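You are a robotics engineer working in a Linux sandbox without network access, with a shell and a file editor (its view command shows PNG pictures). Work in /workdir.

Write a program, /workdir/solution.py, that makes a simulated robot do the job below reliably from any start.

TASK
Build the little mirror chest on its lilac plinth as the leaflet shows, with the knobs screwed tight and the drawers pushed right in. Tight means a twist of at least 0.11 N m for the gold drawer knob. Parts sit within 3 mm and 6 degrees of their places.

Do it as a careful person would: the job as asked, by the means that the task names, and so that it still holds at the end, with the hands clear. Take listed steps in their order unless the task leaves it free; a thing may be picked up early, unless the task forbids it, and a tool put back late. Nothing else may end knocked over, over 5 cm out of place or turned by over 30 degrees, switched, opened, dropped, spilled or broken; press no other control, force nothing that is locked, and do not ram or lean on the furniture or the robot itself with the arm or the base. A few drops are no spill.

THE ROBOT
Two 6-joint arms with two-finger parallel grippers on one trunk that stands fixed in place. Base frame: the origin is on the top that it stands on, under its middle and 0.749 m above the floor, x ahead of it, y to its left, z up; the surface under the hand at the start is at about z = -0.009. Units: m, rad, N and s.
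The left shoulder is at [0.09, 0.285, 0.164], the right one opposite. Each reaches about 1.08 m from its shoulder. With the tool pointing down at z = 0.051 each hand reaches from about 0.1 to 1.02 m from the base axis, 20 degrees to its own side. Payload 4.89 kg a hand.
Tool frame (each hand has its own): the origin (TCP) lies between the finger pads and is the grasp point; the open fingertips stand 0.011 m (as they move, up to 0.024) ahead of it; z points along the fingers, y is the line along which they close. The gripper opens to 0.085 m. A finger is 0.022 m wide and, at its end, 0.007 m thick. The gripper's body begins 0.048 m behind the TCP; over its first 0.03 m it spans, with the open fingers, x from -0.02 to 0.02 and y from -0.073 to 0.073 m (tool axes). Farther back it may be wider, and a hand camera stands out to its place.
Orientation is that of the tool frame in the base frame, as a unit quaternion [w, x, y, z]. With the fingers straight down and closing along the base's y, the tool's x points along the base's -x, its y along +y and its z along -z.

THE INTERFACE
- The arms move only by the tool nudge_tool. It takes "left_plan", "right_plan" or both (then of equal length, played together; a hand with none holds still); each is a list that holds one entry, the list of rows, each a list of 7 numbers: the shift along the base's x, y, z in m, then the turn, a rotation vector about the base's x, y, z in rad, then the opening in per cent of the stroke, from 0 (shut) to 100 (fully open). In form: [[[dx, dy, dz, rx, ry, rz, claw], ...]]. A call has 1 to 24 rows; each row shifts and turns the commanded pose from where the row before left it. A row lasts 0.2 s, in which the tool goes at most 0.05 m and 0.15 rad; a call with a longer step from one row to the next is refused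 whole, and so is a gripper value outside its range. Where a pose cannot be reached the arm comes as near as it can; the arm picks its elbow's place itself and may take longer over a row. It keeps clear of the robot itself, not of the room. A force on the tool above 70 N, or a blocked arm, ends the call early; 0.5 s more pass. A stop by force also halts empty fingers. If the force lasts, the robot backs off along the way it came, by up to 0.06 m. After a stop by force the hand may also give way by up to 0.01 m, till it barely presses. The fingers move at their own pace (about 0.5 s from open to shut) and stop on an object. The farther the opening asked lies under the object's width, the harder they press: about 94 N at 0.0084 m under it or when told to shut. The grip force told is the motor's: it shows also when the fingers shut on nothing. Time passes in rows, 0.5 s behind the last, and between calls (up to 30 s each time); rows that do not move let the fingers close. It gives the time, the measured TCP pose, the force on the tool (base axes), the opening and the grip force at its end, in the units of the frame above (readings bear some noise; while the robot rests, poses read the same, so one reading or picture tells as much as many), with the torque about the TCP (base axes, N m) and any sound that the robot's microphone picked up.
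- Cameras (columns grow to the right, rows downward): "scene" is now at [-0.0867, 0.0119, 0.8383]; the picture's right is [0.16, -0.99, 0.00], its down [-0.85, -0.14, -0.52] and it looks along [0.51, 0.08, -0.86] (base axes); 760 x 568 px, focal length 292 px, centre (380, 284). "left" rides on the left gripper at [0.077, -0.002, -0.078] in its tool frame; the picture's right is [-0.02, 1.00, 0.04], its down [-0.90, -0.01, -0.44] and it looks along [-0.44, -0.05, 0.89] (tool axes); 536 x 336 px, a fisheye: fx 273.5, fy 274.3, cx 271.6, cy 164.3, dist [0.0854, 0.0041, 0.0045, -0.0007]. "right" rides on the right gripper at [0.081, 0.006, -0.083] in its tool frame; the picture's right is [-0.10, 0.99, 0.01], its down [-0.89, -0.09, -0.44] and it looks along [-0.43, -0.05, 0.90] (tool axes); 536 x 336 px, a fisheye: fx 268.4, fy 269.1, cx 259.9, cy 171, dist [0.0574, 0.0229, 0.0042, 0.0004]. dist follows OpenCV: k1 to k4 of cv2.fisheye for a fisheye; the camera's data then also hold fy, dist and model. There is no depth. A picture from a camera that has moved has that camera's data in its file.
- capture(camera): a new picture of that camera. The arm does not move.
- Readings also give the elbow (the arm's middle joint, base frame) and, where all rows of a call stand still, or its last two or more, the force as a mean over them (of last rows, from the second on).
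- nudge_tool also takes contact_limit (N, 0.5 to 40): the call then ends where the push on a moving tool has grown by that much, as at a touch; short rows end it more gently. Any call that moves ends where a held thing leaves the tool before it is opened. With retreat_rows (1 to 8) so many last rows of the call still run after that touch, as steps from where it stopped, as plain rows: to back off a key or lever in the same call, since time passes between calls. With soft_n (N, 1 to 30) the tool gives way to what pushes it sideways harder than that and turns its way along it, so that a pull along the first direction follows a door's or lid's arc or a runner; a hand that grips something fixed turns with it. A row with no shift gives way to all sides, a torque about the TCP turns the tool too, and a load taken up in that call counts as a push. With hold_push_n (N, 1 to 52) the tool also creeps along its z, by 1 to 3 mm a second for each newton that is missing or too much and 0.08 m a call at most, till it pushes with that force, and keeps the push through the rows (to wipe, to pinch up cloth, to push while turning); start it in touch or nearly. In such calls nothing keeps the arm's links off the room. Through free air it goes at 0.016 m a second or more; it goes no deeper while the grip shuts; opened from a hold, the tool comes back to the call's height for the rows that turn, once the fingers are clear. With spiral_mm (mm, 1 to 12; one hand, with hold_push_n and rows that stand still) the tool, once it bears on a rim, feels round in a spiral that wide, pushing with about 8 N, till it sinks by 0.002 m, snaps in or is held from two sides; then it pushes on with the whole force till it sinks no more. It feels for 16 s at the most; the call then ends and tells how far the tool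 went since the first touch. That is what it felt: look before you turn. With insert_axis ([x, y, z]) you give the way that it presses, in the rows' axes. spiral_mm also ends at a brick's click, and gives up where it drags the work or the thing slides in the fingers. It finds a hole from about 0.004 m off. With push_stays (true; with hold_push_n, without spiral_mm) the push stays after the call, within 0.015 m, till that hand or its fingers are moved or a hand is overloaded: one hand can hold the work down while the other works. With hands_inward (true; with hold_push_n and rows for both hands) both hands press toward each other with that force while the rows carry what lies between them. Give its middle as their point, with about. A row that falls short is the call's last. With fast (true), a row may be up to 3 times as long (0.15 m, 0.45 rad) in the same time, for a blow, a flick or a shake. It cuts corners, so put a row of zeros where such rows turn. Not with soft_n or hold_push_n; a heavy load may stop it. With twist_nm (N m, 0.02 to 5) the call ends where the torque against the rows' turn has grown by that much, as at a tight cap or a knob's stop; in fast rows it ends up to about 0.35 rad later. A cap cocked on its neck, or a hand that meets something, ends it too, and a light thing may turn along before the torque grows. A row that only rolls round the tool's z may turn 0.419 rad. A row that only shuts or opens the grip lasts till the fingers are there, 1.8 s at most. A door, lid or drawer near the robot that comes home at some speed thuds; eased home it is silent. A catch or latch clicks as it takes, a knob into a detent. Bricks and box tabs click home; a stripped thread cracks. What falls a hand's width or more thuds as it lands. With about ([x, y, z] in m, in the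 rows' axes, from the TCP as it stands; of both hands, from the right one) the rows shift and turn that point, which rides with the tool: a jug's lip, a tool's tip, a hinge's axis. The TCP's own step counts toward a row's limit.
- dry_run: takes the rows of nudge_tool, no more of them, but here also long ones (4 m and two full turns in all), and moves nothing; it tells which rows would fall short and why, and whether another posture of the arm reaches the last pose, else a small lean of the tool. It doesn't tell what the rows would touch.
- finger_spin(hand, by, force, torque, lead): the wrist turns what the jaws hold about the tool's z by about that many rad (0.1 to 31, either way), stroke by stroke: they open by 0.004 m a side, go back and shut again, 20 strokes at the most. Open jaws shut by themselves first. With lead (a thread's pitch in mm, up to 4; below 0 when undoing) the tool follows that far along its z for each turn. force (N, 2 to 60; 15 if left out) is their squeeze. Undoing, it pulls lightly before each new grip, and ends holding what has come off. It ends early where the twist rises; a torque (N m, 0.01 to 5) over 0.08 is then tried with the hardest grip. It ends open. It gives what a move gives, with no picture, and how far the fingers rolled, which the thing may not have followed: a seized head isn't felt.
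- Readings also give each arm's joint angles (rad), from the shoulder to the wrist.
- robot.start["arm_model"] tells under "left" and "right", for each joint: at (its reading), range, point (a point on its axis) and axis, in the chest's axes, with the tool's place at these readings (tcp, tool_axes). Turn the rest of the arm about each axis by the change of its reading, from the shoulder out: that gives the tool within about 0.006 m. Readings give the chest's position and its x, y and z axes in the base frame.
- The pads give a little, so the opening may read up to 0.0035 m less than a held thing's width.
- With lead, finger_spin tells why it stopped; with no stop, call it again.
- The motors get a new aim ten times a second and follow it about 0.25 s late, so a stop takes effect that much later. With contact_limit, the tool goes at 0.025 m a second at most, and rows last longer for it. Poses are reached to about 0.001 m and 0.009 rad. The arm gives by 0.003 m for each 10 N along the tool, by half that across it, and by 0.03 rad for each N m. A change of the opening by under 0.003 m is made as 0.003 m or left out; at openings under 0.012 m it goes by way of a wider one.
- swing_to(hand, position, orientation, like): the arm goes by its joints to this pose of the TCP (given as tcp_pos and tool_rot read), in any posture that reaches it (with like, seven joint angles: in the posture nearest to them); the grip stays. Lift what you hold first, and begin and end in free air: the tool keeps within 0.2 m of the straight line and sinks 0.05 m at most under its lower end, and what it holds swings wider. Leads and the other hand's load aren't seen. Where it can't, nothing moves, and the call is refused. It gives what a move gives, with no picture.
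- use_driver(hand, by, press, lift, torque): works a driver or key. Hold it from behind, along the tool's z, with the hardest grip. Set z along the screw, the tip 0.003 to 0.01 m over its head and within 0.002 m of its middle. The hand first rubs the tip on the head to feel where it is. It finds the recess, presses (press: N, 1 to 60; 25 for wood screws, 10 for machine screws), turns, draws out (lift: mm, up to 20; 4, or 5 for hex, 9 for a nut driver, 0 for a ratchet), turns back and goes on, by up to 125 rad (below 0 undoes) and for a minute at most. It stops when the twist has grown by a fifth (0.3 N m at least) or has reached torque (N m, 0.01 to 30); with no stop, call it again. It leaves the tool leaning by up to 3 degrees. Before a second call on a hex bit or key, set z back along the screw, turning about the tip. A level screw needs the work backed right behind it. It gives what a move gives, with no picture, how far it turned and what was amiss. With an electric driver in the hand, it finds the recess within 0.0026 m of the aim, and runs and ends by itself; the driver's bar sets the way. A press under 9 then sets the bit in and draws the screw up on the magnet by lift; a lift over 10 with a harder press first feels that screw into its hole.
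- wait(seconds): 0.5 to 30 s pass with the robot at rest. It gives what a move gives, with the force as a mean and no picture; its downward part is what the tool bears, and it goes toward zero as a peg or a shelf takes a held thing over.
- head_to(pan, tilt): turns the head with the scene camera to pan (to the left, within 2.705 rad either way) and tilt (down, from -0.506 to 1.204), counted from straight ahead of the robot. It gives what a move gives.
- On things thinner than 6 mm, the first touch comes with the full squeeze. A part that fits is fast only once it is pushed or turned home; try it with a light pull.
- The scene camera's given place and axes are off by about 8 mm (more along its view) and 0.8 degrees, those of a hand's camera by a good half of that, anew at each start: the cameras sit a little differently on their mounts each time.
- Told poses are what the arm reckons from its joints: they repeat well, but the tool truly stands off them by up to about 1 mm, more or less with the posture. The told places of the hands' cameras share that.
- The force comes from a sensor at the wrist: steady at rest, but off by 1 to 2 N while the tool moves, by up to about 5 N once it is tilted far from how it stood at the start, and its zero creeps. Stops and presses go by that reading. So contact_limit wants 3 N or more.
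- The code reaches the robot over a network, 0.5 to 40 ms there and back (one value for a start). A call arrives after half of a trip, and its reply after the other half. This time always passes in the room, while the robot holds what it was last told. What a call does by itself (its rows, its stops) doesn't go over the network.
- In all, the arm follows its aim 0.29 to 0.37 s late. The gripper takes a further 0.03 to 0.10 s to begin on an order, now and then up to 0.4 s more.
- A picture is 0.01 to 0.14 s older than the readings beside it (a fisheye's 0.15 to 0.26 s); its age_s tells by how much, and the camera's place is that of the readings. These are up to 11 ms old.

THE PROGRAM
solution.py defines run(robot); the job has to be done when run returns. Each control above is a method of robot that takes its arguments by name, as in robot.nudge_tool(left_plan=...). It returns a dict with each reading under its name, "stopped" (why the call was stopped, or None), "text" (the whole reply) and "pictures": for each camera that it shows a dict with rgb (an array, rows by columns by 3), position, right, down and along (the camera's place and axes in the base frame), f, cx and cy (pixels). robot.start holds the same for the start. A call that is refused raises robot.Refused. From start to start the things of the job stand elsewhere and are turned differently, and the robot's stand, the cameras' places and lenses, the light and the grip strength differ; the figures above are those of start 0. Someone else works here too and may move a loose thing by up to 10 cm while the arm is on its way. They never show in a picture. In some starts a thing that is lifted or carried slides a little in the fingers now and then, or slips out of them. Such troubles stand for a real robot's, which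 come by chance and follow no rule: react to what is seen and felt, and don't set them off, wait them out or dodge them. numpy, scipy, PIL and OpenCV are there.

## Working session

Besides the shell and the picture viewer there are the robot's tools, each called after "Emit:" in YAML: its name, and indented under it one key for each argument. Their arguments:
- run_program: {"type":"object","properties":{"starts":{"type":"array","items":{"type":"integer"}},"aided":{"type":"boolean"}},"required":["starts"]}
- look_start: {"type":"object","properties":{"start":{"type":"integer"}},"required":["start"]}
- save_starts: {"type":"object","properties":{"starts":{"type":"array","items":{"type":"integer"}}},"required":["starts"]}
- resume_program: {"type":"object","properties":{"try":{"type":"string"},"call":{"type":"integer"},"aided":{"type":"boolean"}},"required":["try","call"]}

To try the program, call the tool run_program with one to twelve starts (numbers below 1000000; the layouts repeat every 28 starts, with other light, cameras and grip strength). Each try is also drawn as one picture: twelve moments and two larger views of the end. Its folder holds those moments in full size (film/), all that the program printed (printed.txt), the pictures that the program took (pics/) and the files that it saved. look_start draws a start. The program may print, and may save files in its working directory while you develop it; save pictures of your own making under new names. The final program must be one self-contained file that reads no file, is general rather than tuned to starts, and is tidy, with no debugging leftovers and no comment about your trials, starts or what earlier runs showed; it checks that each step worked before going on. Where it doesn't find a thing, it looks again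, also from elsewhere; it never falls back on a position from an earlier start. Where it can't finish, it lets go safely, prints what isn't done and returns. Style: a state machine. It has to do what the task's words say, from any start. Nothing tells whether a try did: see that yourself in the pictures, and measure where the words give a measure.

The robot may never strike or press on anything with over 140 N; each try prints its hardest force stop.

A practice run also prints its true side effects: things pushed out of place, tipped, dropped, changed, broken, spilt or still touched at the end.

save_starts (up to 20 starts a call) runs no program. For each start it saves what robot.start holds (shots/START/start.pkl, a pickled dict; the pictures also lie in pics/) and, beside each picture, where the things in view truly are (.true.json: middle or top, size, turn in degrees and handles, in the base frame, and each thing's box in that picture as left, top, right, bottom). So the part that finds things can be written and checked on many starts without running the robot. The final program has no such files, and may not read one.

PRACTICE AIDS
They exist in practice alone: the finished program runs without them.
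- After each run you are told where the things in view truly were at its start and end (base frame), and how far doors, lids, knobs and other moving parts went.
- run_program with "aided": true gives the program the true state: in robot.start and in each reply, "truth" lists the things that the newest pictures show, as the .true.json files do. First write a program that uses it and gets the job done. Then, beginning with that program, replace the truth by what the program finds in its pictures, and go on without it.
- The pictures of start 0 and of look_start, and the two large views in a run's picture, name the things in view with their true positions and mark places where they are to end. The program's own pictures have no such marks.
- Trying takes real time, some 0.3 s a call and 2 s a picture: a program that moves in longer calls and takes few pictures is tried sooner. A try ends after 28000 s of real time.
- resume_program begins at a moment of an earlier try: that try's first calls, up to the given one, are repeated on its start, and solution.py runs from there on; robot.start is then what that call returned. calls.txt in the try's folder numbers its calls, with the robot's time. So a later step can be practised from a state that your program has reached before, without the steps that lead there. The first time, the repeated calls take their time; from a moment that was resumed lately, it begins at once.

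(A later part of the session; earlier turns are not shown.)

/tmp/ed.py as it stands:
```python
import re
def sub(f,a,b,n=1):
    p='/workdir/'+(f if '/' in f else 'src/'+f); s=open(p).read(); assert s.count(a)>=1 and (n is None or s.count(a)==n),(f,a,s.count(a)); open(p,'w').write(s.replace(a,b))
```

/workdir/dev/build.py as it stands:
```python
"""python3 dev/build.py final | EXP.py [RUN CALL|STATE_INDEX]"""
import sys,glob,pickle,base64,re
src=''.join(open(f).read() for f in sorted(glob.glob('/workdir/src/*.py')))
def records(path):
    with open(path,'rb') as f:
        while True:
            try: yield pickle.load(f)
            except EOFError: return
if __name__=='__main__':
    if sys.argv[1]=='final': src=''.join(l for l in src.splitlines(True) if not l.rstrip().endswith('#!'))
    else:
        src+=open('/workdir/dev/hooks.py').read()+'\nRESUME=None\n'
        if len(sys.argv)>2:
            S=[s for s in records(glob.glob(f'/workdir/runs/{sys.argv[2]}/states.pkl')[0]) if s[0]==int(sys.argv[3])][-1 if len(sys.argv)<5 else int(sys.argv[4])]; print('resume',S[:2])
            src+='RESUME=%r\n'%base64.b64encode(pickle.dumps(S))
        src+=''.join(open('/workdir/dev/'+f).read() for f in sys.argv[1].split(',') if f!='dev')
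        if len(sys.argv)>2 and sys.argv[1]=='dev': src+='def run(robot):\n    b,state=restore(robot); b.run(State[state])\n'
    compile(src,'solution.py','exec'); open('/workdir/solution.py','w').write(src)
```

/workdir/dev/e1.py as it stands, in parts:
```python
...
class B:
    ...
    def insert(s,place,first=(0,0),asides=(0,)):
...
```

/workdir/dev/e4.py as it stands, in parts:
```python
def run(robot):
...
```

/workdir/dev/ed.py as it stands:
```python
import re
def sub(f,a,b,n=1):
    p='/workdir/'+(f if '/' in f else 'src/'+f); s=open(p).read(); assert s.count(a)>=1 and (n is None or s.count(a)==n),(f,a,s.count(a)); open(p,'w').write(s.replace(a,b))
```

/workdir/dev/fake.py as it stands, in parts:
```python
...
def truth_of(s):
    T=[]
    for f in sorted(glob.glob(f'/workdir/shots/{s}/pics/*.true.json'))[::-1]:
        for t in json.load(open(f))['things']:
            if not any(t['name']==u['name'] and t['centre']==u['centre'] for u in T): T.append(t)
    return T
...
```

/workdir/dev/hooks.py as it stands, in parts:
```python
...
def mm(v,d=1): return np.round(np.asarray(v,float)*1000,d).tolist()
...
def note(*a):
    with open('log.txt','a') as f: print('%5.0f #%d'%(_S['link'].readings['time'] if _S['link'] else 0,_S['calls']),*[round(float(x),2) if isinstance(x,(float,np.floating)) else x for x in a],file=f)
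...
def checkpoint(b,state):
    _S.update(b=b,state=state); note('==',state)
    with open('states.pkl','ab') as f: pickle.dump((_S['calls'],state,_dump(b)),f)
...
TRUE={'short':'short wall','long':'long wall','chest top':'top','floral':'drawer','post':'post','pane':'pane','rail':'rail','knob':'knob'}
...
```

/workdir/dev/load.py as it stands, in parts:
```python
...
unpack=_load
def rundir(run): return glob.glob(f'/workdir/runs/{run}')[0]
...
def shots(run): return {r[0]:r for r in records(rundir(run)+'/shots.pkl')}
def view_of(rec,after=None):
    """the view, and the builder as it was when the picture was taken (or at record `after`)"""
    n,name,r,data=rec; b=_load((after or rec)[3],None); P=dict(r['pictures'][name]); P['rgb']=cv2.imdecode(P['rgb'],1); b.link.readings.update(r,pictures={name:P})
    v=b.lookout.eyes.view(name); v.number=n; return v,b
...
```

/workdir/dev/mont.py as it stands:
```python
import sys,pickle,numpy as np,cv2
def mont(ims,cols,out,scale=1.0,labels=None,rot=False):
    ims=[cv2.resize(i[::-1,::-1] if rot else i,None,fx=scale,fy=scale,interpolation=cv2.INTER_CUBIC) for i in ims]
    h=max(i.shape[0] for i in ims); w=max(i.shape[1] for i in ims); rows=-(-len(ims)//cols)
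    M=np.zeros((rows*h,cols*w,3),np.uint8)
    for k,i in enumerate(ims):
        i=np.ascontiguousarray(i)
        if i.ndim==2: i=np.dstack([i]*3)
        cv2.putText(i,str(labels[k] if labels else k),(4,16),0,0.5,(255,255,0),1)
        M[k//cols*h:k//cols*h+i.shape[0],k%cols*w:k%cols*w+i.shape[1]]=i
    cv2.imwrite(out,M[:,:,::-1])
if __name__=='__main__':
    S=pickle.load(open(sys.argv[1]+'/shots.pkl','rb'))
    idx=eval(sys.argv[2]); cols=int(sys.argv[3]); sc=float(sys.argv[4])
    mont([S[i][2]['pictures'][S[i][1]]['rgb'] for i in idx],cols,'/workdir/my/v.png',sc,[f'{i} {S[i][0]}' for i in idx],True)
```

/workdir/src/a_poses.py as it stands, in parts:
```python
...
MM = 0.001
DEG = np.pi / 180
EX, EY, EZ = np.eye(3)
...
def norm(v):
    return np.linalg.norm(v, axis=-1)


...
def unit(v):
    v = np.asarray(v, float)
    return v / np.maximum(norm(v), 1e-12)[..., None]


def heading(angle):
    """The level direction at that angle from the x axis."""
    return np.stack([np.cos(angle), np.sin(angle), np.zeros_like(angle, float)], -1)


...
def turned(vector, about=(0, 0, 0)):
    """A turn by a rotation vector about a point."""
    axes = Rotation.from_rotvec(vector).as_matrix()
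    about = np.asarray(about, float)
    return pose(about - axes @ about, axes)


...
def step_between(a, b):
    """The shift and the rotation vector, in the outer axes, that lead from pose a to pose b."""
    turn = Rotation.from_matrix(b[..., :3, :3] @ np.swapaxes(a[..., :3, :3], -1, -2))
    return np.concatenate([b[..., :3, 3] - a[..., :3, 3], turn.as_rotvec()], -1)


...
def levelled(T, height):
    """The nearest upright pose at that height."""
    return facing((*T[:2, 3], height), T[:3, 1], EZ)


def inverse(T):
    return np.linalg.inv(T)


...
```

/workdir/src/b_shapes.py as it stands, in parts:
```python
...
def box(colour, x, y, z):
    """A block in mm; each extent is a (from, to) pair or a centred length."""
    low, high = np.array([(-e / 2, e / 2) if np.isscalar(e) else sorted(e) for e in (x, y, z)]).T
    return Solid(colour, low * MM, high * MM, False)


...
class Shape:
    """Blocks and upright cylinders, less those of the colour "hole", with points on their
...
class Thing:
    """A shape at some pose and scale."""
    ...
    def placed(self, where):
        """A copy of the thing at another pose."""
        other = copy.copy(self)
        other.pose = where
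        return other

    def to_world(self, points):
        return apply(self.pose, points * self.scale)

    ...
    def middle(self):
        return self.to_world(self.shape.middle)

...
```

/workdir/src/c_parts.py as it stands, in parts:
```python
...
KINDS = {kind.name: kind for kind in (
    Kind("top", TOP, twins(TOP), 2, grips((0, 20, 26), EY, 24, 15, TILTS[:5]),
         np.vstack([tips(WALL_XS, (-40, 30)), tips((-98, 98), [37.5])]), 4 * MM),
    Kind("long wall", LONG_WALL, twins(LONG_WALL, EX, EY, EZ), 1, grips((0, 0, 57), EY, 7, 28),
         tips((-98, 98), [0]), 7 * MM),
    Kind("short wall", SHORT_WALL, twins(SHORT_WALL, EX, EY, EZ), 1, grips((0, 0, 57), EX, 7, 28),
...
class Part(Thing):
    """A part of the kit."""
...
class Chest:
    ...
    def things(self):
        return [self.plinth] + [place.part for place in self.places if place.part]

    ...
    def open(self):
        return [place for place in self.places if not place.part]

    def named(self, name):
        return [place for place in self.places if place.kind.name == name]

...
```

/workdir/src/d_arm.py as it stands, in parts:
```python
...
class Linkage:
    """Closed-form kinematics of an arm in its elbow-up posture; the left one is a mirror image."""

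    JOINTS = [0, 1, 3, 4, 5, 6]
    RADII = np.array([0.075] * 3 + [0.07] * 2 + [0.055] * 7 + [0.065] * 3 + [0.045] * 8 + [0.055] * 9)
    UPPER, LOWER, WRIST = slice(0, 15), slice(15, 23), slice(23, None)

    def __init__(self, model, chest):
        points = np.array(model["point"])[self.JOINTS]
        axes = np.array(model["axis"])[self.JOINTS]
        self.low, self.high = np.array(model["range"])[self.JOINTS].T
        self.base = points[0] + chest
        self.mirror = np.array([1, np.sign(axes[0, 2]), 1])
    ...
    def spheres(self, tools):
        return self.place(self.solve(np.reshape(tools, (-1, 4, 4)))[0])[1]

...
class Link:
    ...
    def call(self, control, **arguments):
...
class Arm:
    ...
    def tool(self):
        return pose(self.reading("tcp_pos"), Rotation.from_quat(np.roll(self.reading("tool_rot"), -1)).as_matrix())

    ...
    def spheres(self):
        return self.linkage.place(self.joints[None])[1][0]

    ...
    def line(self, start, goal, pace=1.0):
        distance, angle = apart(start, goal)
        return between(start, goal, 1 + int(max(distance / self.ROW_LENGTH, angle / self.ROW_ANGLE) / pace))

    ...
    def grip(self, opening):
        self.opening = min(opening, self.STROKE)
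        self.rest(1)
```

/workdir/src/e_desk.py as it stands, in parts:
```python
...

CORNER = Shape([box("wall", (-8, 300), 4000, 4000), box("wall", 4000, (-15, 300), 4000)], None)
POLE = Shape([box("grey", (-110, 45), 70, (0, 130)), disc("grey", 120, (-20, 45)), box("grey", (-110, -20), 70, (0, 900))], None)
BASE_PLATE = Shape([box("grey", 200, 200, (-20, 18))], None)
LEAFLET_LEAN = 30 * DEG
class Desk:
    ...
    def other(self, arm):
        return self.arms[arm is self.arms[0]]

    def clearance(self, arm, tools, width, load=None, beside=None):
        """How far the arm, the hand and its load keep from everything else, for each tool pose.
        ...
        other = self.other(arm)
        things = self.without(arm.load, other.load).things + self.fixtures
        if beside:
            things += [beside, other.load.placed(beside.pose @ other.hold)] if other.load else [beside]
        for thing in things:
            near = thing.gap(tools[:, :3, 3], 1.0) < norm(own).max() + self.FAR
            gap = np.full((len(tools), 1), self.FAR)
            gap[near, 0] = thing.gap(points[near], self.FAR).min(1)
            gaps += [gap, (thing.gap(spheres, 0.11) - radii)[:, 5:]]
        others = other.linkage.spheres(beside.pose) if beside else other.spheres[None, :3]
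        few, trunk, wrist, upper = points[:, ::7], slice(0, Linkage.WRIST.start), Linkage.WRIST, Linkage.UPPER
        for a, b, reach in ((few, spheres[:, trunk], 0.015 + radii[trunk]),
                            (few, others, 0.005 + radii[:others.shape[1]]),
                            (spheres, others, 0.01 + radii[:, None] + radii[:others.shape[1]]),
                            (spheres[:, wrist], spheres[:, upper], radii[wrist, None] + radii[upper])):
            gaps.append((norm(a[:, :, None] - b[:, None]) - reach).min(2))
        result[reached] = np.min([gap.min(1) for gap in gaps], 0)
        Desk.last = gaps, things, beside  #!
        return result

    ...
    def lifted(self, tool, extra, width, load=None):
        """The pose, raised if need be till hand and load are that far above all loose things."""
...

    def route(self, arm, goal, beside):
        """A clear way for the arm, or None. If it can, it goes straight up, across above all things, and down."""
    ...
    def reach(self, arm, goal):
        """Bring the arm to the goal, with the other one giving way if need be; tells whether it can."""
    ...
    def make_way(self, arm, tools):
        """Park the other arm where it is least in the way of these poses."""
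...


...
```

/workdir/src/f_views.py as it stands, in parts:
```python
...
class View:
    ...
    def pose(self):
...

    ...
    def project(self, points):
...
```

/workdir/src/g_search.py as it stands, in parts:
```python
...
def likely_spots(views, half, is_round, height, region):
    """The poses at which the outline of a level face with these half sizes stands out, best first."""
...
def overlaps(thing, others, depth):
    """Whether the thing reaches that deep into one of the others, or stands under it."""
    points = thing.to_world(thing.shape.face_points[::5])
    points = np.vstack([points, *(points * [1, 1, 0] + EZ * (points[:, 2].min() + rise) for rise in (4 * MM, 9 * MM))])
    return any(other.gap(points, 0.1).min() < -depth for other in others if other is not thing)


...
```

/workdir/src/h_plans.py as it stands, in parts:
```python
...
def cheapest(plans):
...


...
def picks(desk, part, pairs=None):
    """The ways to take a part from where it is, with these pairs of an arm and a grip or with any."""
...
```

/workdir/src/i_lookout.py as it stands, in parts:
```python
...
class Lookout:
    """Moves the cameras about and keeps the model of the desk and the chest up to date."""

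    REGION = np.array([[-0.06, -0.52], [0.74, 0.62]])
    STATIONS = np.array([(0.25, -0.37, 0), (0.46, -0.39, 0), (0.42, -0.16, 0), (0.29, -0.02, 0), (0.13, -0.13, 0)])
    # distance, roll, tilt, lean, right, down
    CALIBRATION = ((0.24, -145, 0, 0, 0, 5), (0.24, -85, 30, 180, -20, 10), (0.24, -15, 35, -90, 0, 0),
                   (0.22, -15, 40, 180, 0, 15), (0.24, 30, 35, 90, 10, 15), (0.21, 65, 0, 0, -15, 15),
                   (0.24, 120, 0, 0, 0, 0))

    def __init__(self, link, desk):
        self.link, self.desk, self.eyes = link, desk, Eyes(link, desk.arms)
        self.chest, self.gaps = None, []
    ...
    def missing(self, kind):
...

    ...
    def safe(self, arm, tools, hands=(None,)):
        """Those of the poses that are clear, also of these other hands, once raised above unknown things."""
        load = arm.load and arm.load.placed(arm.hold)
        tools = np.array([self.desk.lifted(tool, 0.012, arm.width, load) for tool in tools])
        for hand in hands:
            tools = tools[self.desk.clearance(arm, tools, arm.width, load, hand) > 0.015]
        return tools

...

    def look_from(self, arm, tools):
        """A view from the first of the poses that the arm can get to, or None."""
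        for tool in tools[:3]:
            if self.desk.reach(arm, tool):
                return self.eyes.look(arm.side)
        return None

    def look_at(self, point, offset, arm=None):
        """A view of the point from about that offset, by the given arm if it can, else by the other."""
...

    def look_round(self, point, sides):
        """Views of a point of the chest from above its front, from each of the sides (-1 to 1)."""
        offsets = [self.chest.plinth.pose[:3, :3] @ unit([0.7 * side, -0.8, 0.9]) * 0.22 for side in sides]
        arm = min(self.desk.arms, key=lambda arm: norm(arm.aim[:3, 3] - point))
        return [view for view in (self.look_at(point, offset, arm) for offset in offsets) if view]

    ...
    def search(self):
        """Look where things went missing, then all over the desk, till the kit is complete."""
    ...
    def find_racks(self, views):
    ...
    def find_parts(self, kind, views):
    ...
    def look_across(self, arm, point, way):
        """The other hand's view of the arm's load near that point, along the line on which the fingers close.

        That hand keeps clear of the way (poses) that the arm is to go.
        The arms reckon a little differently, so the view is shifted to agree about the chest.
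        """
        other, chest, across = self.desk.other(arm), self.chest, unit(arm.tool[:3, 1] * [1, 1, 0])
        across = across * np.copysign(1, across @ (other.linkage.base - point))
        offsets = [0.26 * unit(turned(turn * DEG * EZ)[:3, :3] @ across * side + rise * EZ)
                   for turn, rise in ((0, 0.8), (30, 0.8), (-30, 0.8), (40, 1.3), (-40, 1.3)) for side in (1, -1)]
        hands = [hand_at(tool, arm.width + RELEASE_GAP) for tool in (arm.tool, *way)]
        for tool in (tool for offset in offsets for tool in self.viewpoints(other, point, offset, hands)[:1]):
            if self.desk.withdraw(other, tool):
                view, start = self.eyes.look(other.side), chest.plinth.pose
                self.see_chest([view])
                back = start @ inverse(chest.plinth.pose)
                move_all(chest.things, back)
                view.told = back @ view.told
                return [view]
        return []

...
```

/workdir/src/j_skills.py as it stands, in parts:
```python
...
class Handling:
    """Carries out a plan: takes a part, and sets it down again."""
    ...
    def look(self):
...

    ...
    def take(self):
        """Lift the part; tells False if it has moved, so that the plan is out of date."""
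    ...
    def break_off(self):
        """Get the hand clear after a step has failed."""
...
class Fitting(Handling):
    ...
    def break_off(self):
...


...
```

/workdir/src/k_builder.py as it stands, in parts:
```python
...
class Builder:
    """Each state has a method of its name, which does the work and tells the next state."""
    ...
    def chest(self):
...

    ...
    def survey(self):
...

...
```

```bash
cd /workdir && python3 - <<'E'
import sys; sys.path.insert(0,'dev')
from ed import sub
sub('e_desk.py','''CORNER = Shape([box("wall", (-8, 300), 4000, 4000), box("wall", 4000, (-15, 300), 4000)], None)
''','''WINDOW_SILL = box("white", (-2000, -570), (-78, 0), (130, 210))
CORNER = Shape([box("wall", (-8, 300), 4000, 4000), box("wall", 4000, (-15, 300), 4000), WINDOW_SILL], None)
''')
sub('e_desk.py','200, 200, (-20, 18))','200, 200, (-2, 2))')
sub('e_desk.py','- radii)[:, 5:]]','- radii)[:, 4:]]')
sub('e_desk.py','''((few, spheres[:, trunk], 0.015 + radii[trunk]),
                            (few, others, 0.005 + radii[:others.shape[1]]),
                            (spheres, others, 0.01 + radii[:, None] + radii[:others.shape[1]]),
                            (spheres[:, wrist], spheres[:, upper], radii[wrist, None] + radii[upper])):''','''((few, spheres[:, trunk], 0.028 + radii[trunk]),
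                            (few, others, 0.008 + radii[:others.shape[1]]),
                            (spheres, others, 0.017 + radii[:, None] + radii[:others.shape[1]]),
                            (spheres[:, wrist], spheres[:, upper], 0.018 + radii[wrist, None] + radii[upper])):''')
sub('d_arm.py','[0.07] * 2','[0.065] * 2')
sub('g_search.py','''    points = thing.to_world(thing.shape.face_points[::5])
    points = np.vstack([points, *(points * [1, 1, 0] + EZ * (points[:, 2].min() + rise) for rise in (4 * MM, 9 * MM))])
    return''','''    points = thing.to_world(thing.shape.face_points[::5])
    points = np.vstack([points, *(points * [1, 1, 0] + EZ * (points[:, 2].min() + rise) for rise in (4 * MM, 12 * MM))])
    return''')
E
cat > dev/bench.py <<'E'
"""first search of recorded runs against the truth"""
from load import *
import load,time
from multiprocessing import Pool
RUNS=[r[5:] for r in sorted(glob.glob('runs/02[45]_*'))]
def first_search(run):
    st=[s for s in records(rundir(run)+'/states.pkl') if s[1]=='SEARCH'][0]; b=unpack(st[2],None); R=[]
    for r in records(rundir(run)+'/shots.pkl'):
        if r[0]>st[0]: R.append(r)
        if len(R)==10: break
    return b,[view_of(r)[0] for r in R]
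def true_parts(run):
    s=int(run.split('start')[1])%28; return [(n,np.array(t['centre']),t['yaw']) for t in truth_of(39 if s==11 else s) for k,n in TRUE.items() if k in t['name']]
def one(run):
    b,V=first_search(run); L=b.lookout; L.look_down=lambda *a:[]; log=[]; load.note=lambda *a:log.append(a); t0=time.time()
    L.find_racks(V)
    for k in KINDS.values(): L.find_parts(k,V)
    T=true_parts(run); miss=[(n,mm(c[:2],0)) for n,c,_ in T if not any(p.kind.name==n and norm(p.middle[:2]-c[:2])<.008 for p in L.loose)]
    return '%s %.0fs miss %s %s\n    %s'%(run,time.time()-t0,miss,[k for k in KINDS if L.missing(KINDS[k])],' '.join('%s%s'%(a[1][:2],[s for s,_ in a[2]]) if a[0]=='found' else 'R%s'%[s for s,_ in a[1]] if a[0]=='racks' else '%.2f'%a[-1] for a in log))
if __name__=='__main__':
    for r in Pool(2).imap(one,sys.argv[1:] or RUNS): print(r)
E
python3 dev/bench.py
```

```text
024_start13 12s miss [] []
    R[0.84, 0.22, 0.25] 0.90 0.76 0.84 0.82 0.78 R[0.68, 0.23, 0.19] 0.75 0.70 0.73 to[0.82] dr[0.72, 0.74, 0.78, 0.31, 0.26, 0.29] ra[0.82] kn[0.74, 0.63, 0.63, 0.25, 0.52]
024_start23 13s miss [] []
    R[0.79, 0.32, 0.25] 0.79 0.70 0.74 0.76 0.83 R[0.8, 0.4, 0.2] 0.75 0.84 0.82 to[0.75] dr[0.78, 0.78, 0.84, 0.26] ra[0.83] kn[0.72, 0.61, 0.67, 0.29]
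024_start4 12s miss [] []
    R[0.85, 0.34, 0.26] 0.92 0.77 0.83 0.85 0.82 R[0.71, 0.38, 0.36] 0.74 0.74 0.69 to[0.95] dr[0.79, 0.81, 0.72, 0.29, 0.3, 0.31, 0.36, 0.27] ra[0.76] kn[0.58, 0.71, 0.7, 0.34]
025_start0 13s miss [] []
    R[0.84, 0.24, 0.19] 0.88 0.81 0.82 0.82 0.82 R[0.65, 0.28, 0.29] 0.64 0.77 0.71 to[0.9] dr[0.84, 0.66, 0.69, 0.31] ra[0.79] kn[0.67, 0.64, 0.68, 0.3]
025_start1 13s miss [] []
    R[0.79, 0.21, 0.36] 0.89 0.81 0.74 0.79 0.78 R[0.8, 0.24, 0.24] 0.70 0.84 0.82 to[0.82] dr[0.81, 0.8, 0.75, 0.25, 0.27, 0.25] ra[0.63] kn[0.67, 0.67, 0.8]
025_start12 13s miss [('drawer', [189.0, -351.0])] ['drawer']
    R[0.83, 0.37, 0.42] 0.89 0.78 0.87 0.81 0.81 R[0.69, 0.23, 0.22] 0.65 0.58 0.71 to[0.87] dr[0.55, 0.65, 0.32, 0.32, 0.34, 0.37, 0.35] 0.58 0.37 0.41 0.36 0.31 0.37 ra[0.72] kn[0.6, 0.42, 0.59, 0.27] 0.47
025_start2 13s miss [] []
    R[0.79, 0.18, 0.17] 0.79 0.78 0.76 0.85 0.76 R[0.75, 0.33, 0.32] 0.73 0.89 0.76 to[0.77] dr[0.77, 0.81, 0.66, 0.29, 0.28, 0.34, 0.33] ra[0.8, 0.32] kn[0.77, 0.68, 0.71, 0.27, 0.43]
025_start22 14s miss [] []
    R[0.75, 0.26, 0.38] 0.87 0.73 0.77 0.78 0.77 R[0.64, 0.36, 0.26] 0.62 0.63 0.72 to[0.92] dr[0.63, 0.68, 0.65] ra[0.87] kn[0.45, 0.49, 0.51] 0.60 0.53 0.57
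025_start3 13s miss [] []
    R[0.82, 0.29, 0.38] 0.85 0.74 0.75 0.87 0.90 R[0.65, 0.33, 0.25] 0.68 0.74 0.79 to[0.86] dr[0.81, 0.84, 0.8, 0.29] ra[0.72] kn[0.68, 0.75, 0.52, 0.29] 0.68
025_start39 13s miss [('top', [657.0, 279.0])] ['top']
    R[0.76, 0.25, 0.43] 0.88 0.75 0.80 0.85 0.81 R[0.72, 0.36, 0.35] 0.76 0.68 0.84 to[] dr[0.66, 0.64, 0.66, 0.29, 0.38, 0.29, 0.3, 0.35] ra[0.88, 0.32] kn[0.65, 0.7, 0.63, 0.41]
025_start41 12s miss [] []
    R[0.86, 0.33, 0.23] 0.89 0.86 0.84 0.83 0.80 R[0.63, 0.2, 0.31] 0.64 0.58 0.60 to[0.82] dr[0.71, 0.62, 0.67, 0.27] ra[0.83] kn[0.53, 0.42, 0.51] 0.63 0.66 0.52
025_start5 13s miss [('drawer', [333.0, -206.0])] ['drawer']
    R[0.82, 0.24, 0.39] 0.93 0.74 0.82 0.76 0.80 R[0.74, 0.4, 0.32] 0.72 0.78 0.85 to[0.85] dr[0.79, 0.8, 0.36, 0.31, 0.27, 0.28, 0.26] 0.30 0.34 ra[0.76] kn[0.77, 0.65, 0.74]
025_start6 13s miss [] []
    R[0.71, 0.4, 0.21] 0.76 0.74 0.75 0.77 0.67 R[0.61, 0.22, 0.2] 0.63 0.79 0.69 to[0.83] dr[0.69, 0.76, 0.65] ra[0.76] kn[0.6, 0.44, 0.59] 0.50
025_start7 12s miss [] []
    R[0.82, 0.3, 0.23] 0.84 0.67 0.80 0.86 0.83 R[0.65, 0.25, 0.27] 0.52 0.75 0.69 to[0.94] dr[0.57, 0.64, 0.27, 0.74, 0.31, 0.27] ra[0.82] kn[0.54, 0.64, 0.51, 0.31] 0.60 0.83
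025_start8 13s miss [] ['knob']
    R[0.79, 0.27, 0.45] 0.79 0.76 0.80 0.80 0.85 R[0.62, 0.31, 0.32] 0.64 0.78 0.62 to[0.85] dr[0.74, 0.67, 0.59, 0.34, 0.29, 0.29, 0.27] ra[0.91] kn[0.58, 0.54, 0.64, 0.34, 0.26, 0.37] 0.39 0.36 0.39
```

```bash
cd /workdir && cat > /tmp/a.py <<'E'
import sys; sys.path.insert(0,'/workdir/dev')
from bench import *
for run,name in(('025_start12','drawer'),('025_start5','drawer'),('025_start39','top'),('025_start22','drawer')):
    b,V=first_search(run); m=Part(KINDS[name],pose(),b.chest.scale); first=m.shape.solids[0]; c=m.to_world(np.array([first.low,first.high]))
    sp=likely_spots(V,np.ptp(c,axis=0)[:2]/2,False,b.desk.height+c[1,2],Lookout.REGION)
    print(run,[(mm(t[1][:2],0),t[2]%180) for t in true_parts(run) if t[0]==name]); print('   ',[(mm(s[:2,3],0),round(np.arctan2(s[1,0],s[0,0])/DEG),overlaps(m.placed(levelled(s,b.desk.height)),b.desk.fixtures,.003)) for s in sp[:7]])
    if name=='top': print([mm(f.pose[:3,3],0) for f in b.desk.fixtures[3:]],mm(b.desk.fixtures[4].shape.high))
E
python3 /tmp/a.py; grep -m3 "found top" runs/025_start39/log.txt
```

```text
025_start12 [([251.0, -82.0], 145.0), ([147.0, -213.0], 144.0), ([189.0, -351.0], 23.0)]
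    [([252.0, -81.0], 145, False), ([146.0, -216.0], 145, False), ([536.0, 319.0], 131, False), ([392.0, 37.0], 53, False), ([198.0, -345.0], 105, False), ([159.0, 450.0], 92, False), ([459.0, 406.0], 131, False)]
025_start5 [([343.0, -130.0], 112.0), ([333.0, -206.0], 82.0), ([354.0, -309.0], 61.0)]
    [([353.0, -308.0], 66, False), ([431.0, -147.0], 92, False), ([346.0, -131.0], 118, False), ([535.0, 372.0], 26, False), ([334.0, -213.0], 171, False), ([336.0, -194.0], 0, False), ([152.0, -461.0], 0, False)]
025_start39 [([657.0, 279.0], 69.0)]
    [([315.0, 85.0], 118, False), ([119.0, 421.0], 90, False), ([119.0, -419.0], 90, False), ([63.0, 365.0], 0, False), ([556.0, 22.0], 85, True), ([63.0, -366.0], 0, False), ([262.0, 327.0], 107, False)]
[[758.0, 643.0, -8.0], [507.0, -53.0, -8.0]] [200.0, 188.0, 342.4]
025_start22 [([268.0, -125.0], 87.0), ([255.0, -267.0], 106.0), ([280.0, -371.0], 54.0)]
    [([255.0, -268.0], 105, False), ([281.0, -370.0], 53, False), ([268.0, -126.0], 92, False), ([158.0, 451.0], 92, False), ([478.0, -287.0], 105, True), ([467.0, -195.0], 92, True), ([412.0, -376.0], 92, False)]
  108 #83 found top [(0.53, [657.0, 279.0])]
```

```bash
cd /workdir && python3 - <<'E'
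import sys; sys.path.insert(0,'dev')
from ed import sub
sub('i_lookout.py','''            tools = tools[self.desk.clearance(arm, tools, arm.width, load, hand) > 0.015]''','''            tools = tools[self.desk.clearance(arm, tools, arm.width if load else arm.STROKE, load, hand) > 0.015]''')
sub('i_lookout.py','''            if self.desk.reach(arm, tool):
                return self.eyes.look(arm.side)
        return None
''','''            if self.desk.reach(arm, tool):
                return self.look_between_fingers(arm)
        return None
''')
sub('i_lookout.py','''    def look_from(self, arm, tools):''','''    def look_between_fingers(self, arm):
        if not arm.load and arm.opening < arm.STROKE:
            arm.grip(arm.STROKE)
        return self.eyes.look(arm.side)

    def look_from(self, arm, tools):''')
sub('i_lookout.py','view, start = self.eyes.look(other.side), chest','view, start = self.look_between_fingers(other), chest')
sub('i_lookout.py','''    def look_round(self''','''    def look_about(self, point):
        """Views of a point on the desk from above and from all sides."""
        sides = heading(np.arange(4) * np.pi / 2 + self.desk.chance.uniform(0, np.pi))
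        views = (self.look_at(np.r_[point[:2], self.desk.height], 0.3 * unit(EZ + 0.6 * side)) for side in (0, *sides))
        return list(filter(None, views))

    def look_round(self''')
sub('i_lookout.py','(0.46, -0.39, 0), (0.42, -0.16, 0)','(0.44, -0.41, 0), (0.6, -0.32, 0), (0.42, -0.16, 0)')
E
cat > dev/e5.py <<'E'
def run(robot):
    b=Builder(robot); checkpoint(b,'SURVEY'); b.survey(); checkpoint(b,'SEARCH'); d=b.desk; L=b.lookout; L.search(); rng=np.random.default_rng(int(abs(robot.start['left_tcp_pos'][0])*1e4)); out=[]
    for name in ['long wall','short wall','short wall','top','drawer','knob','drawer','knob','post','pane','rail']:
      try:
        checkpoint(b,'X'); parts=[p for p in L.loose if p.kind.name==name]; rng.shuffle(parts); place=b.chest.named(name)[0]
        plan=parts and cheapest(picks(d,parts[0]))
        if not plan: continue
        part=plan.part; plan=plan._replace(hold=inverse(plan.pick)@part.pose,goal=part.pose); job=Handling(L,plan); arm=plan.arm; start=part.middle
        if not job.take(): continue
        goal=d.lifted(pose((b.chest.plinth.middle-part.middle)*[1,1,0]*rng.uniform(.2,.9))@turned(EZ*rng.uniform(-.8,.8),part.middle)@arm.aim,.02,arm.width,part.placed(arm.hold))
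        d.make_way(arm,[goal,arm.aim]); path=d.route(arm,goal,d.other(arm).hand)
        if path is None: path=arm.line(arm.aim,pose(EZ*.1)@arm.aim)
        path=np.array([arm.aim,*path[:20],*[path[:20][-1]]*3]); k=max(3,len(path)-4-rng.integers(0,3))
        rows=[[*r,0 if i<k else min(100,100*(arm.span+.004)/arm.STROKE)] for i,r in enumerate(step_between(path[:-1],path[1:]).tolist())]
        b.link.call('nudge_tool',**{arm.side+'_plan':[rows]}); arm.aim=arm.tool; arm.opening=arm.width; part.pose=arm.tool@arm.hold; arm.load=None; d.things.remove(part)
        V=L.look_about(part.middle); T=b.link.readings['truth']; b.link.call('capture',camera='scene'); T=T+b.link.readings['truth']
        T=[t for t in T if any(k in t['name'] and n==name for k,n in TRUE.items()) and not any(norm(p.middle[:2]-t['centre'][:2])<.006 for p in d.things)]
        note('drop',name,mm(part.middle,0),[(mm(t['centre'],0),t['tilt'],mm(t['foot_top_z'],0)) for t in T[:1]])
        out.append((name,part.middle,[v.number for v in V],T[:1])); pickle.dump(out,open('drops.pkl','wb'))
        if T: t=T[0]; d.things.append(Thing(Shape([box('wood',t['size'][0]*1000,t['size'][1]*1000,np.array(t['foot_top_z'])*1000)]),pose((*t['centre'][:2],0))@turned(EZ*t['yaw']*DEG)))
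      except Trouble as e: note('TROUBLE',e); job.break_off()
E
python3 dev/build.py e5.py
```

```text
(no output)
```

Emit:
run_program:
  starts: [1,5,6,7,22]
  aided: true

```text
start 1: the program ran to its end; ended at 522 s after 372 calls; force stops 0; side effects: none; picture: runs/029_start1/film.png
truly, at the start (base frame, m): lilac chest plinth middle [0.252, 0.088, 0.008], turned 90.0 degrees; short chest wall middle [0.242, 0.424, 0.034], turned 91.0 degrees; short chest wall middle [0.243, 0.366, 0.034], turned 91.0 degrees; short chest wall middle [0.245, 0.307, 0.034], turned -90.0 degrees; short chest wall middle [0.246, 0.248, 0.034], turned 91.0 degrees; long chest wall middle [0.33, 0.338, 0.034], turned 91.0 degrees; lilac chest top middle [0.474, 0.38, 0.013], turned 87.0 degrees; floral chest drawer middle [0.318, -0.109, 0.041], turned -85.0 degrees; floral chest drawer middle [0.316, -0.214, 0.041], turned -128.0 degrees; floral chest drawer middle [0.24, -0.295, 0.041], turned 88.0 degrees; grooved mirror post middle [0.426, -0.128, 0.052], turned 93.0 degrees; grooved mirror post middle [0.437, -0.337, 0.052], turned -84.0 degrees; acrylic mirror pane middle [0.431, -0.232, 0.042], turned 93.0 degrees; lilac heart rail middle [0.39, 0.064, 0.021], turned 12.0 degrees; gold drawer knob middle [0.199, -0.099, 0.009], turned -75.0 degrees; gold drawer knob middle [0.239, -0.234, 0.009], turned -81.0 degrees
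truly, at the end (base frame, m): lilac chest plinth middle [0.252, 0.088, 0.008], turned 90.0 degrees; short chest wall middle [0.152, 0.206, 0.003], turned -3.0 degrees; short chest wall middle [0.256, 0.214, 0.019], turned -90.0 degrees; short chest wall middle [0.244, 0.307, 0.034], turned -90.0 degrees; short chest wall middle [0.245, 0.254, 0.034], turned 91.0 degrees; long chest wall middle [0.382, 0.283, 0.003], turned 91.0 degrees; lilac chest top middle [0.427, 0.305, 0.021], turned 68.0 degrees; floral chest drawer middle [0.332, -0.111, 0.041], turned -68.0 degrees; floral chest drawer middle [0.261, -0.202, 0.021], turned 85.0 degrees; floral chest drawer middle [0.24, -0.295, 0.041], turned 88.0 degrees; grooved mirror post middle [0.354, -0.035, 0.047], turned 113.0 degrees; grooved mirror post middle [0.437, -0.337, 0.052], turned -84.0 degrees; acrylic mirror pane middle [0.432, -0.233, 0.042], turned 92.0 degrees; lilac heart rail middle [0.312, 0.086, 0.023], turned 57.0 degrees; gold drawer knob middle [0.236, 0.018, 0.026], turned -112.0 degrees; gold drawer knob middle [0.241, -0.239, 0.009], turned -82.0 degrees

start 5: the program ran to its end; ended at 542 s after 362 calls; force stops 0; side effects: none; picture: runs/029_start5/film.png
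truly, at the start (base frame, m): lilac chest plinth middle [0.33, 0.055, -0.003], turned 161.0 degrees; short chest wall middle [0.21, 0.36, 0.021], turned 115.0 degrees; short chest wall middle [0.231, 0.313, 0.021], turned 115.0 degrees; short chest wall middle [0.253, 0.266, 0.021], turned 115.0 degrees; short chest wall middle [0.275, 0.219, 0.021], turned 115.0 degrees; long chest wall middle [0.311, 0.321, 0.021], turned 115.0 degrees; lilac chest top middle [0.486, 0.366, 0.002], turned -152.0 degrees; floral chest drawer middle [0.343, -0.13, 0.027], turned -68.0 degrees; floral chest drawer middle [0.333, -0.206, 0.027], turned -98.0 degrees; floral chest drawer middle [0.354, -0.309, 0.027], turned -119.0 degrees; grooved mirror post middle [0.436, -0.142, 0.036], turned -79.0 degrees; grooved mirror post middle [0.438, -0.327, 0.036], turned 94.0 degrees; acrylic mirror pane middle [0.437, -0.234, 0.027], turned 91.0 degrees; lilac heart rail middle [0.136, 0.167, 0.009], turned -92.0 degrees; gold drawer knob middle [0.264, -0.115, -0.002], turned 163.0 degrees; gold drawer knob middle [0.167, -0.103, -0.002], turned 136.0 degrees
truly, at the end (base frame, m): lilac chest plinth middle [0.33, 0.055, -0.003], turned 161.0 degrees; short chest wall middle [0.376, 0.209, 0.001], turned 115.0 degrees; short chest wall middle [0.253, 0.267, 0.021], turned 115.0 degrees; short chest wall middle [0.273, 0.224, 0.021], turned 115.0 degrees; long chest wall middle [0.264, 0.118, 0.008], turned 164.0 degrees; lilac chest top middle [0.391, 0.123, 0.017], turned -135.0 degrees; floral chest drawer middle [0.263, -0.048, 0.015], turned 56.0 degrees; floral chest drawer middle [0.332, -0.205, 0.027], turned -94.0 degrees; floral chest drawer middle [0.351, -0.14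, 0.015], turned 154.0 degrees; grooved mirror post middle [0.436, -0.134, 0.036], turned -89.0 degrees; grooved mirror post middle [0.368, -0.209, -0.003], turned 58.0 degrees; acrylic mirror pane middle [0.443, -0.235, 0.027], turned 91.0 degrees; lilac heart rail middle [0.207, 0.133, 0.031], turned -77.0 degrees; gold drawer knob middle [0.264, -0.115, -0.002], turned 163.0 degrees; gold drawer knob middle [0.228, -0.12, -0.002], turned -96.0 degrees; gold drawer knob middle [0.128, -0.234, -0.002], turned 44.0 degrees

start 6: the program ran to its end; ended at 665 s after 413 calls; force stops 0; side effects: none; picture: runs/029_start6/film.png
truly, at the start (base frame, m): lilac chest plinth middle [0.335, 0.075, 0.0], turned -59.0 degrees; short chest wall middle [0.204, 0.427, 0.025], turned 96.0 degrees; short chest wall middle [0.21, 0.373, 0.025], turned -85.0 degrees; short chest wall middle [0.216, 0.319, 0.025], turned 96.0 degrees; short chest wall middle [0.221, 0.266, 0.025], turned 96.0 degrees; long chest wall middle [0.291, 0.355, 0.025], turned 96.0 degrees; lilac chest top middle [0.44, 0.384, 0.005], turned 90.0 degrees; floral chest drawer middle [0.314, -0.083, 0.031], turned -66.0 degrees; floral chest drawer middle [0.17, -0.152, 0.031], turned -96.0 degrees; floral chest drawer middle [0.351, -0.302, 0.031], turned -152.0 degrees; grooved mirror post middle [0.392, -0.113, 0.041], turned -159.0 degrees; grooved mirror post middle [0.452, -0.297, 0.041], turned 27.0 degrees; acrylic mirror pane middle [0.422, -0.205, 0.032], turned 107.0 degrees; lilac heart rail middle [0.072, 0.155, 0.013], turned 79.0 degrees; gold drawer knob middle [0.211, 0.046, 0.001], turned -160.0 degrees; gold drawer knob middle [0.147, -0.227, 0.001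], turned -69.0 degrees
truly, at the end (base frame, m): lilac chest plinth middle [0.335, 0.075, 0.0], turned -59.0 degrees; short chest wall middle [0.205, 0.422, 0.029], turned 97.0 degrees; short chest wall middle [0.274, 0.276, 0.026], turned -149.0 degrees; short chest wall middle [0.215, 0.323, 0.025], turned 96.0 degrees; short chest wall middle [0.222, 0.261, 0.025], turned 96.0 degrees; long chest wall middle [0.316, 0.236, 0.035], turned 97.0 degrees; lilac chest top middle [0.383, 0.219, 0.013], turned 105.0 degrees; floral chest drawer middle [0.183, 0.153, 0.014], turned -124.0 degrees; floral chest drawer middle [0.339, 0.057, 0.034], turned -114.0 degrees; floral chest drawer middle [0.351, -0.302, 0.031], turned -152.0 degrees; grooved mirror post middle [0.397, -0.121, 0.041], turned -161.0 degrees; grooved mirror post middle [0.452, -0.297, 0.041], turned 27.0 degrees; acrylic mirror pane middle [0.416, -0.026, 0.005], turned -59.0 degrees; lilac heart rail middle [0.222, 0.07, 0.013], turned -7.0 degrees; gold drawer knob middle [0.212, 0.045, 0.001], turned -162.0 degrees; gold drawer knob middle [0.211, -0.218, 0.002], turned -106.0 degrees

start 7: the program ran to its end; ended at 529 s after 355 calls; force stops 0; side effects: none; picture: runs/029_start7/film.png
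truly, at the start (base frame, m): lilac chest plinth middle [0.307, -0.003, 0.003], turned -23.0 degrees; short chest wall middle [0.149, 0.264, 0.028], turned 110.0 degrees; short chest wall middle [0.167, 0.214, 0.028], turned 110.0 degrees; short chest wall middle [0.185, 0.164, 0.028], turned 110.0 degrees; short chest wall middle [0.203, 0.114, 0.028], turned 111.0 degrees; long chest wall middle [0.249, 0.215, 0.028], turned 110.0 degrees; lilac chest top middle [0.521, 0.36, 0.008], turned 176.0 degrees; floral chest drawer middle [0.304, -0.12, 0.034], turned -83.0 degrees; floral chest drawer middle [0.246, -0.166, 0.034], turned 88.0 degrees; floral chest drawer middle [0.276, -0.239, 0.034], turned 84.0 degrees; grooved mirror post middle [0.455, -0.136, 0.043], turned 170.0 degrees; grooved mirror post middle [0.427, -0.324, 0.043], turned -6.0 degrees; acrylic mirror pane middle [0.441, -0.23, 0.034], turned 82.0 degrees; lilac heart rail middle [0.382, 0.176, 0.016], turned -16.0 degrees; gold drawer knob middle [0.253, -0.093, 0.004], turned -157.0 degrees; gold drawer knob middle [0.216, -0.223, 0.004], turned -77.0 degrees
truly, at the end (base frame, m): lilac chest plinth middle [0.307, -0.003, 0.003], turned -23.0 degrees; short chest wall middle [0.221, 0.137, 0.038], turned 110.0 degrees; short chest wall middle [0.167, 0.214, 0.028], turned 110.0 degrees; short chest wall middle [0.185, 0.164, 0.028], turned 110.0 degrees; short chest wall middle [0.203, 0.109, 0.027], turned 110.0 degrees; long chest wall middle [0.249, 0.192, 0.012], turned 114.0 degrees; lilac chest top middle [0.35, 0.068, 0.023], turned 179.0 degrees; floral chest drawer middle [0.372, -0.207, 0.016], turned 53.0 degrees; floral chest drawer middle [0.258, -0.182, 0.021],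 turned 76.0 degrees; floral chest drawer middle [0.275, -0.247, 0.034], turned 97.0 degrees; grooved mirror post middle [0.32, -0.016, 0.019], turned 126.0 degrees; grooved mirror post middle [0.427, -0.324, 0.043], turned -6.0 degrees; acrylic mirror pane middle [0.456, -0.135, 0.011], turned 174.0 degrees; lilac heart rail middle [0.38, 0.165, 0.004], turned -16.0 degrees; gold drawer knob middle [0.252, -0.077, 0.004], turned 134.0 degrees; gold drawer knob middle [0.213, -0.229, 0.004], turned -76.0 degrees

start 22: the program ran to its end; ended at 623 s after 385 calls; force stops 0; side effects: none; picture: runs/029_start22/film.png
truly, at the start (base frame, m): lilac chest plinth middle [0.144, -0.074, 0.002], turned -90.0 degrees; short chest wall middle [0.035, 0.286, 0.029], turned 107.0 degrees; short chest wall middle [0.051, 0.231, 0.029], turned 107.0 degrees; short chest wall middle [0.068, 0.175, 0.029], turned 107.0 degrees; short chest wall middle [0.084, 0.12, 0.029], turned 107.0 degrees; long chest wall middle [0.14, 0.227, 0.029], turned 107.0 degrees; lilac chest top middle [0.351, 0.218, 0.007], turned -97.0 degrees; floral chest drawer middle [0.268, -0.125, 0.035], turned -93.0 degrees; floral chest drawer middle [0.255, -0.267, 0.035], turned -74.0 degrees; floral chest drawer middle [0.28, -0.371, 0.035], turned 54.0 degrees; grooved mirror post middle [0.391, -0.184, 0.046], turned -80.0 degrees; grooved mirror post middle [0.406, -0.389, 0.046], turned -80.0 degrees; acrylic mirror pane middle [0.399, -0.286, 0.036], turned 94.0 degrees; lilac heart rail middle [0.29, -0.006, 0.016], turned -150.0 degrees; gold drawer knob middle [0.095, -0.212, 0.003], turned -48.0 degrees; gold drawer knob middle [0.166, -0.3, 0.003], turned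 -46.0 degrees
truly, at the end (base frame, m): lilac chest plinth middle [0.144, -0.074, 0.002], turned -90.0 degrees; short chest wall middle [0.035, 0.286, 0.029], turned 107.0 degrees; short chest wall middle [0.112, 0.032, 0.017], turned -180.0 degrees; short chest wall middle [0.068, 0.175, 0.029], turned 107.0 degrees; short chest wall middle [0.017, -0.133, -0.002], turned -169.0 degrees; long chest wall middle [0.168, 0.07, 0.014], turned 96.0 degrees; lilac chest top middle [0.217, 0.01, 0.03], turned -88.0 degrees; floral chest drawer middle [0.264, -0.141, 0.035], turned -72.0 degrees; floral chest drawer middle [0.308, -0.204, 0.022], turned -125.0 degrees; floral chest drawer middle [0.224, -0.426, 0.022], turned 54.0 degrees; grooved mirror post middle [0.391, -0.184, 0.046], turned -80.0 degrees; grooved mirror post middle [0.305, -0.174, 0.058], turned -28.0 degrees; acrylic mirror pane middle [0.391, -0.278, 0.011], turned -36.0 degrees; lilac heart rail middle [0.29, -0.006, 0.016], turned -150.0 degrees; gold drawer knob middle [0.095, -0.212, 0.003], turned -48.0 degrees; gold drawer knob middle [0.252, -0.238, 0.005], turned 124.0 degrees
```

```bash
cd /workdir; grep -h TROUBLE runs/029_*/log.txt | cut -c1-150; python3 - <<'E'
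import sys; sys.path.insert(0,'/workdir/dev')
from load import *
ims=[];L=[]
for run in sorted(glob.glob('runs/029_*')):
    S=shots(run[5:])
    for name,p,ns,T in pickle.load(open(run+'/drops.pkl','rb')):
        v,b=view_of(S[ns[0]]); c=np.array(T[0]['centre']) if T else p*[1,1,0]; u=v.project(c)
        ims.append(cv2.getRectSubPix(np.asarray(v.picture['rgb']),(200,170),tuple(map(float,u)))); L.append('%s:%d %s %s'%(run.split('start')[1],ns[0],name[:2],T[0]['tilt'] if T else '?'))
o=np.argsort([l.split()[1] for l in L],kind='stable')
mont([ims[k] for k in o],9,'my/v.png',.85,[L[k] for k in o],True)
E
```

```text
  444 #299 TROUBLE the fingers met something on their way to the knob
  320 #213 TROUBLE the fingers met something on their way to the knob
```

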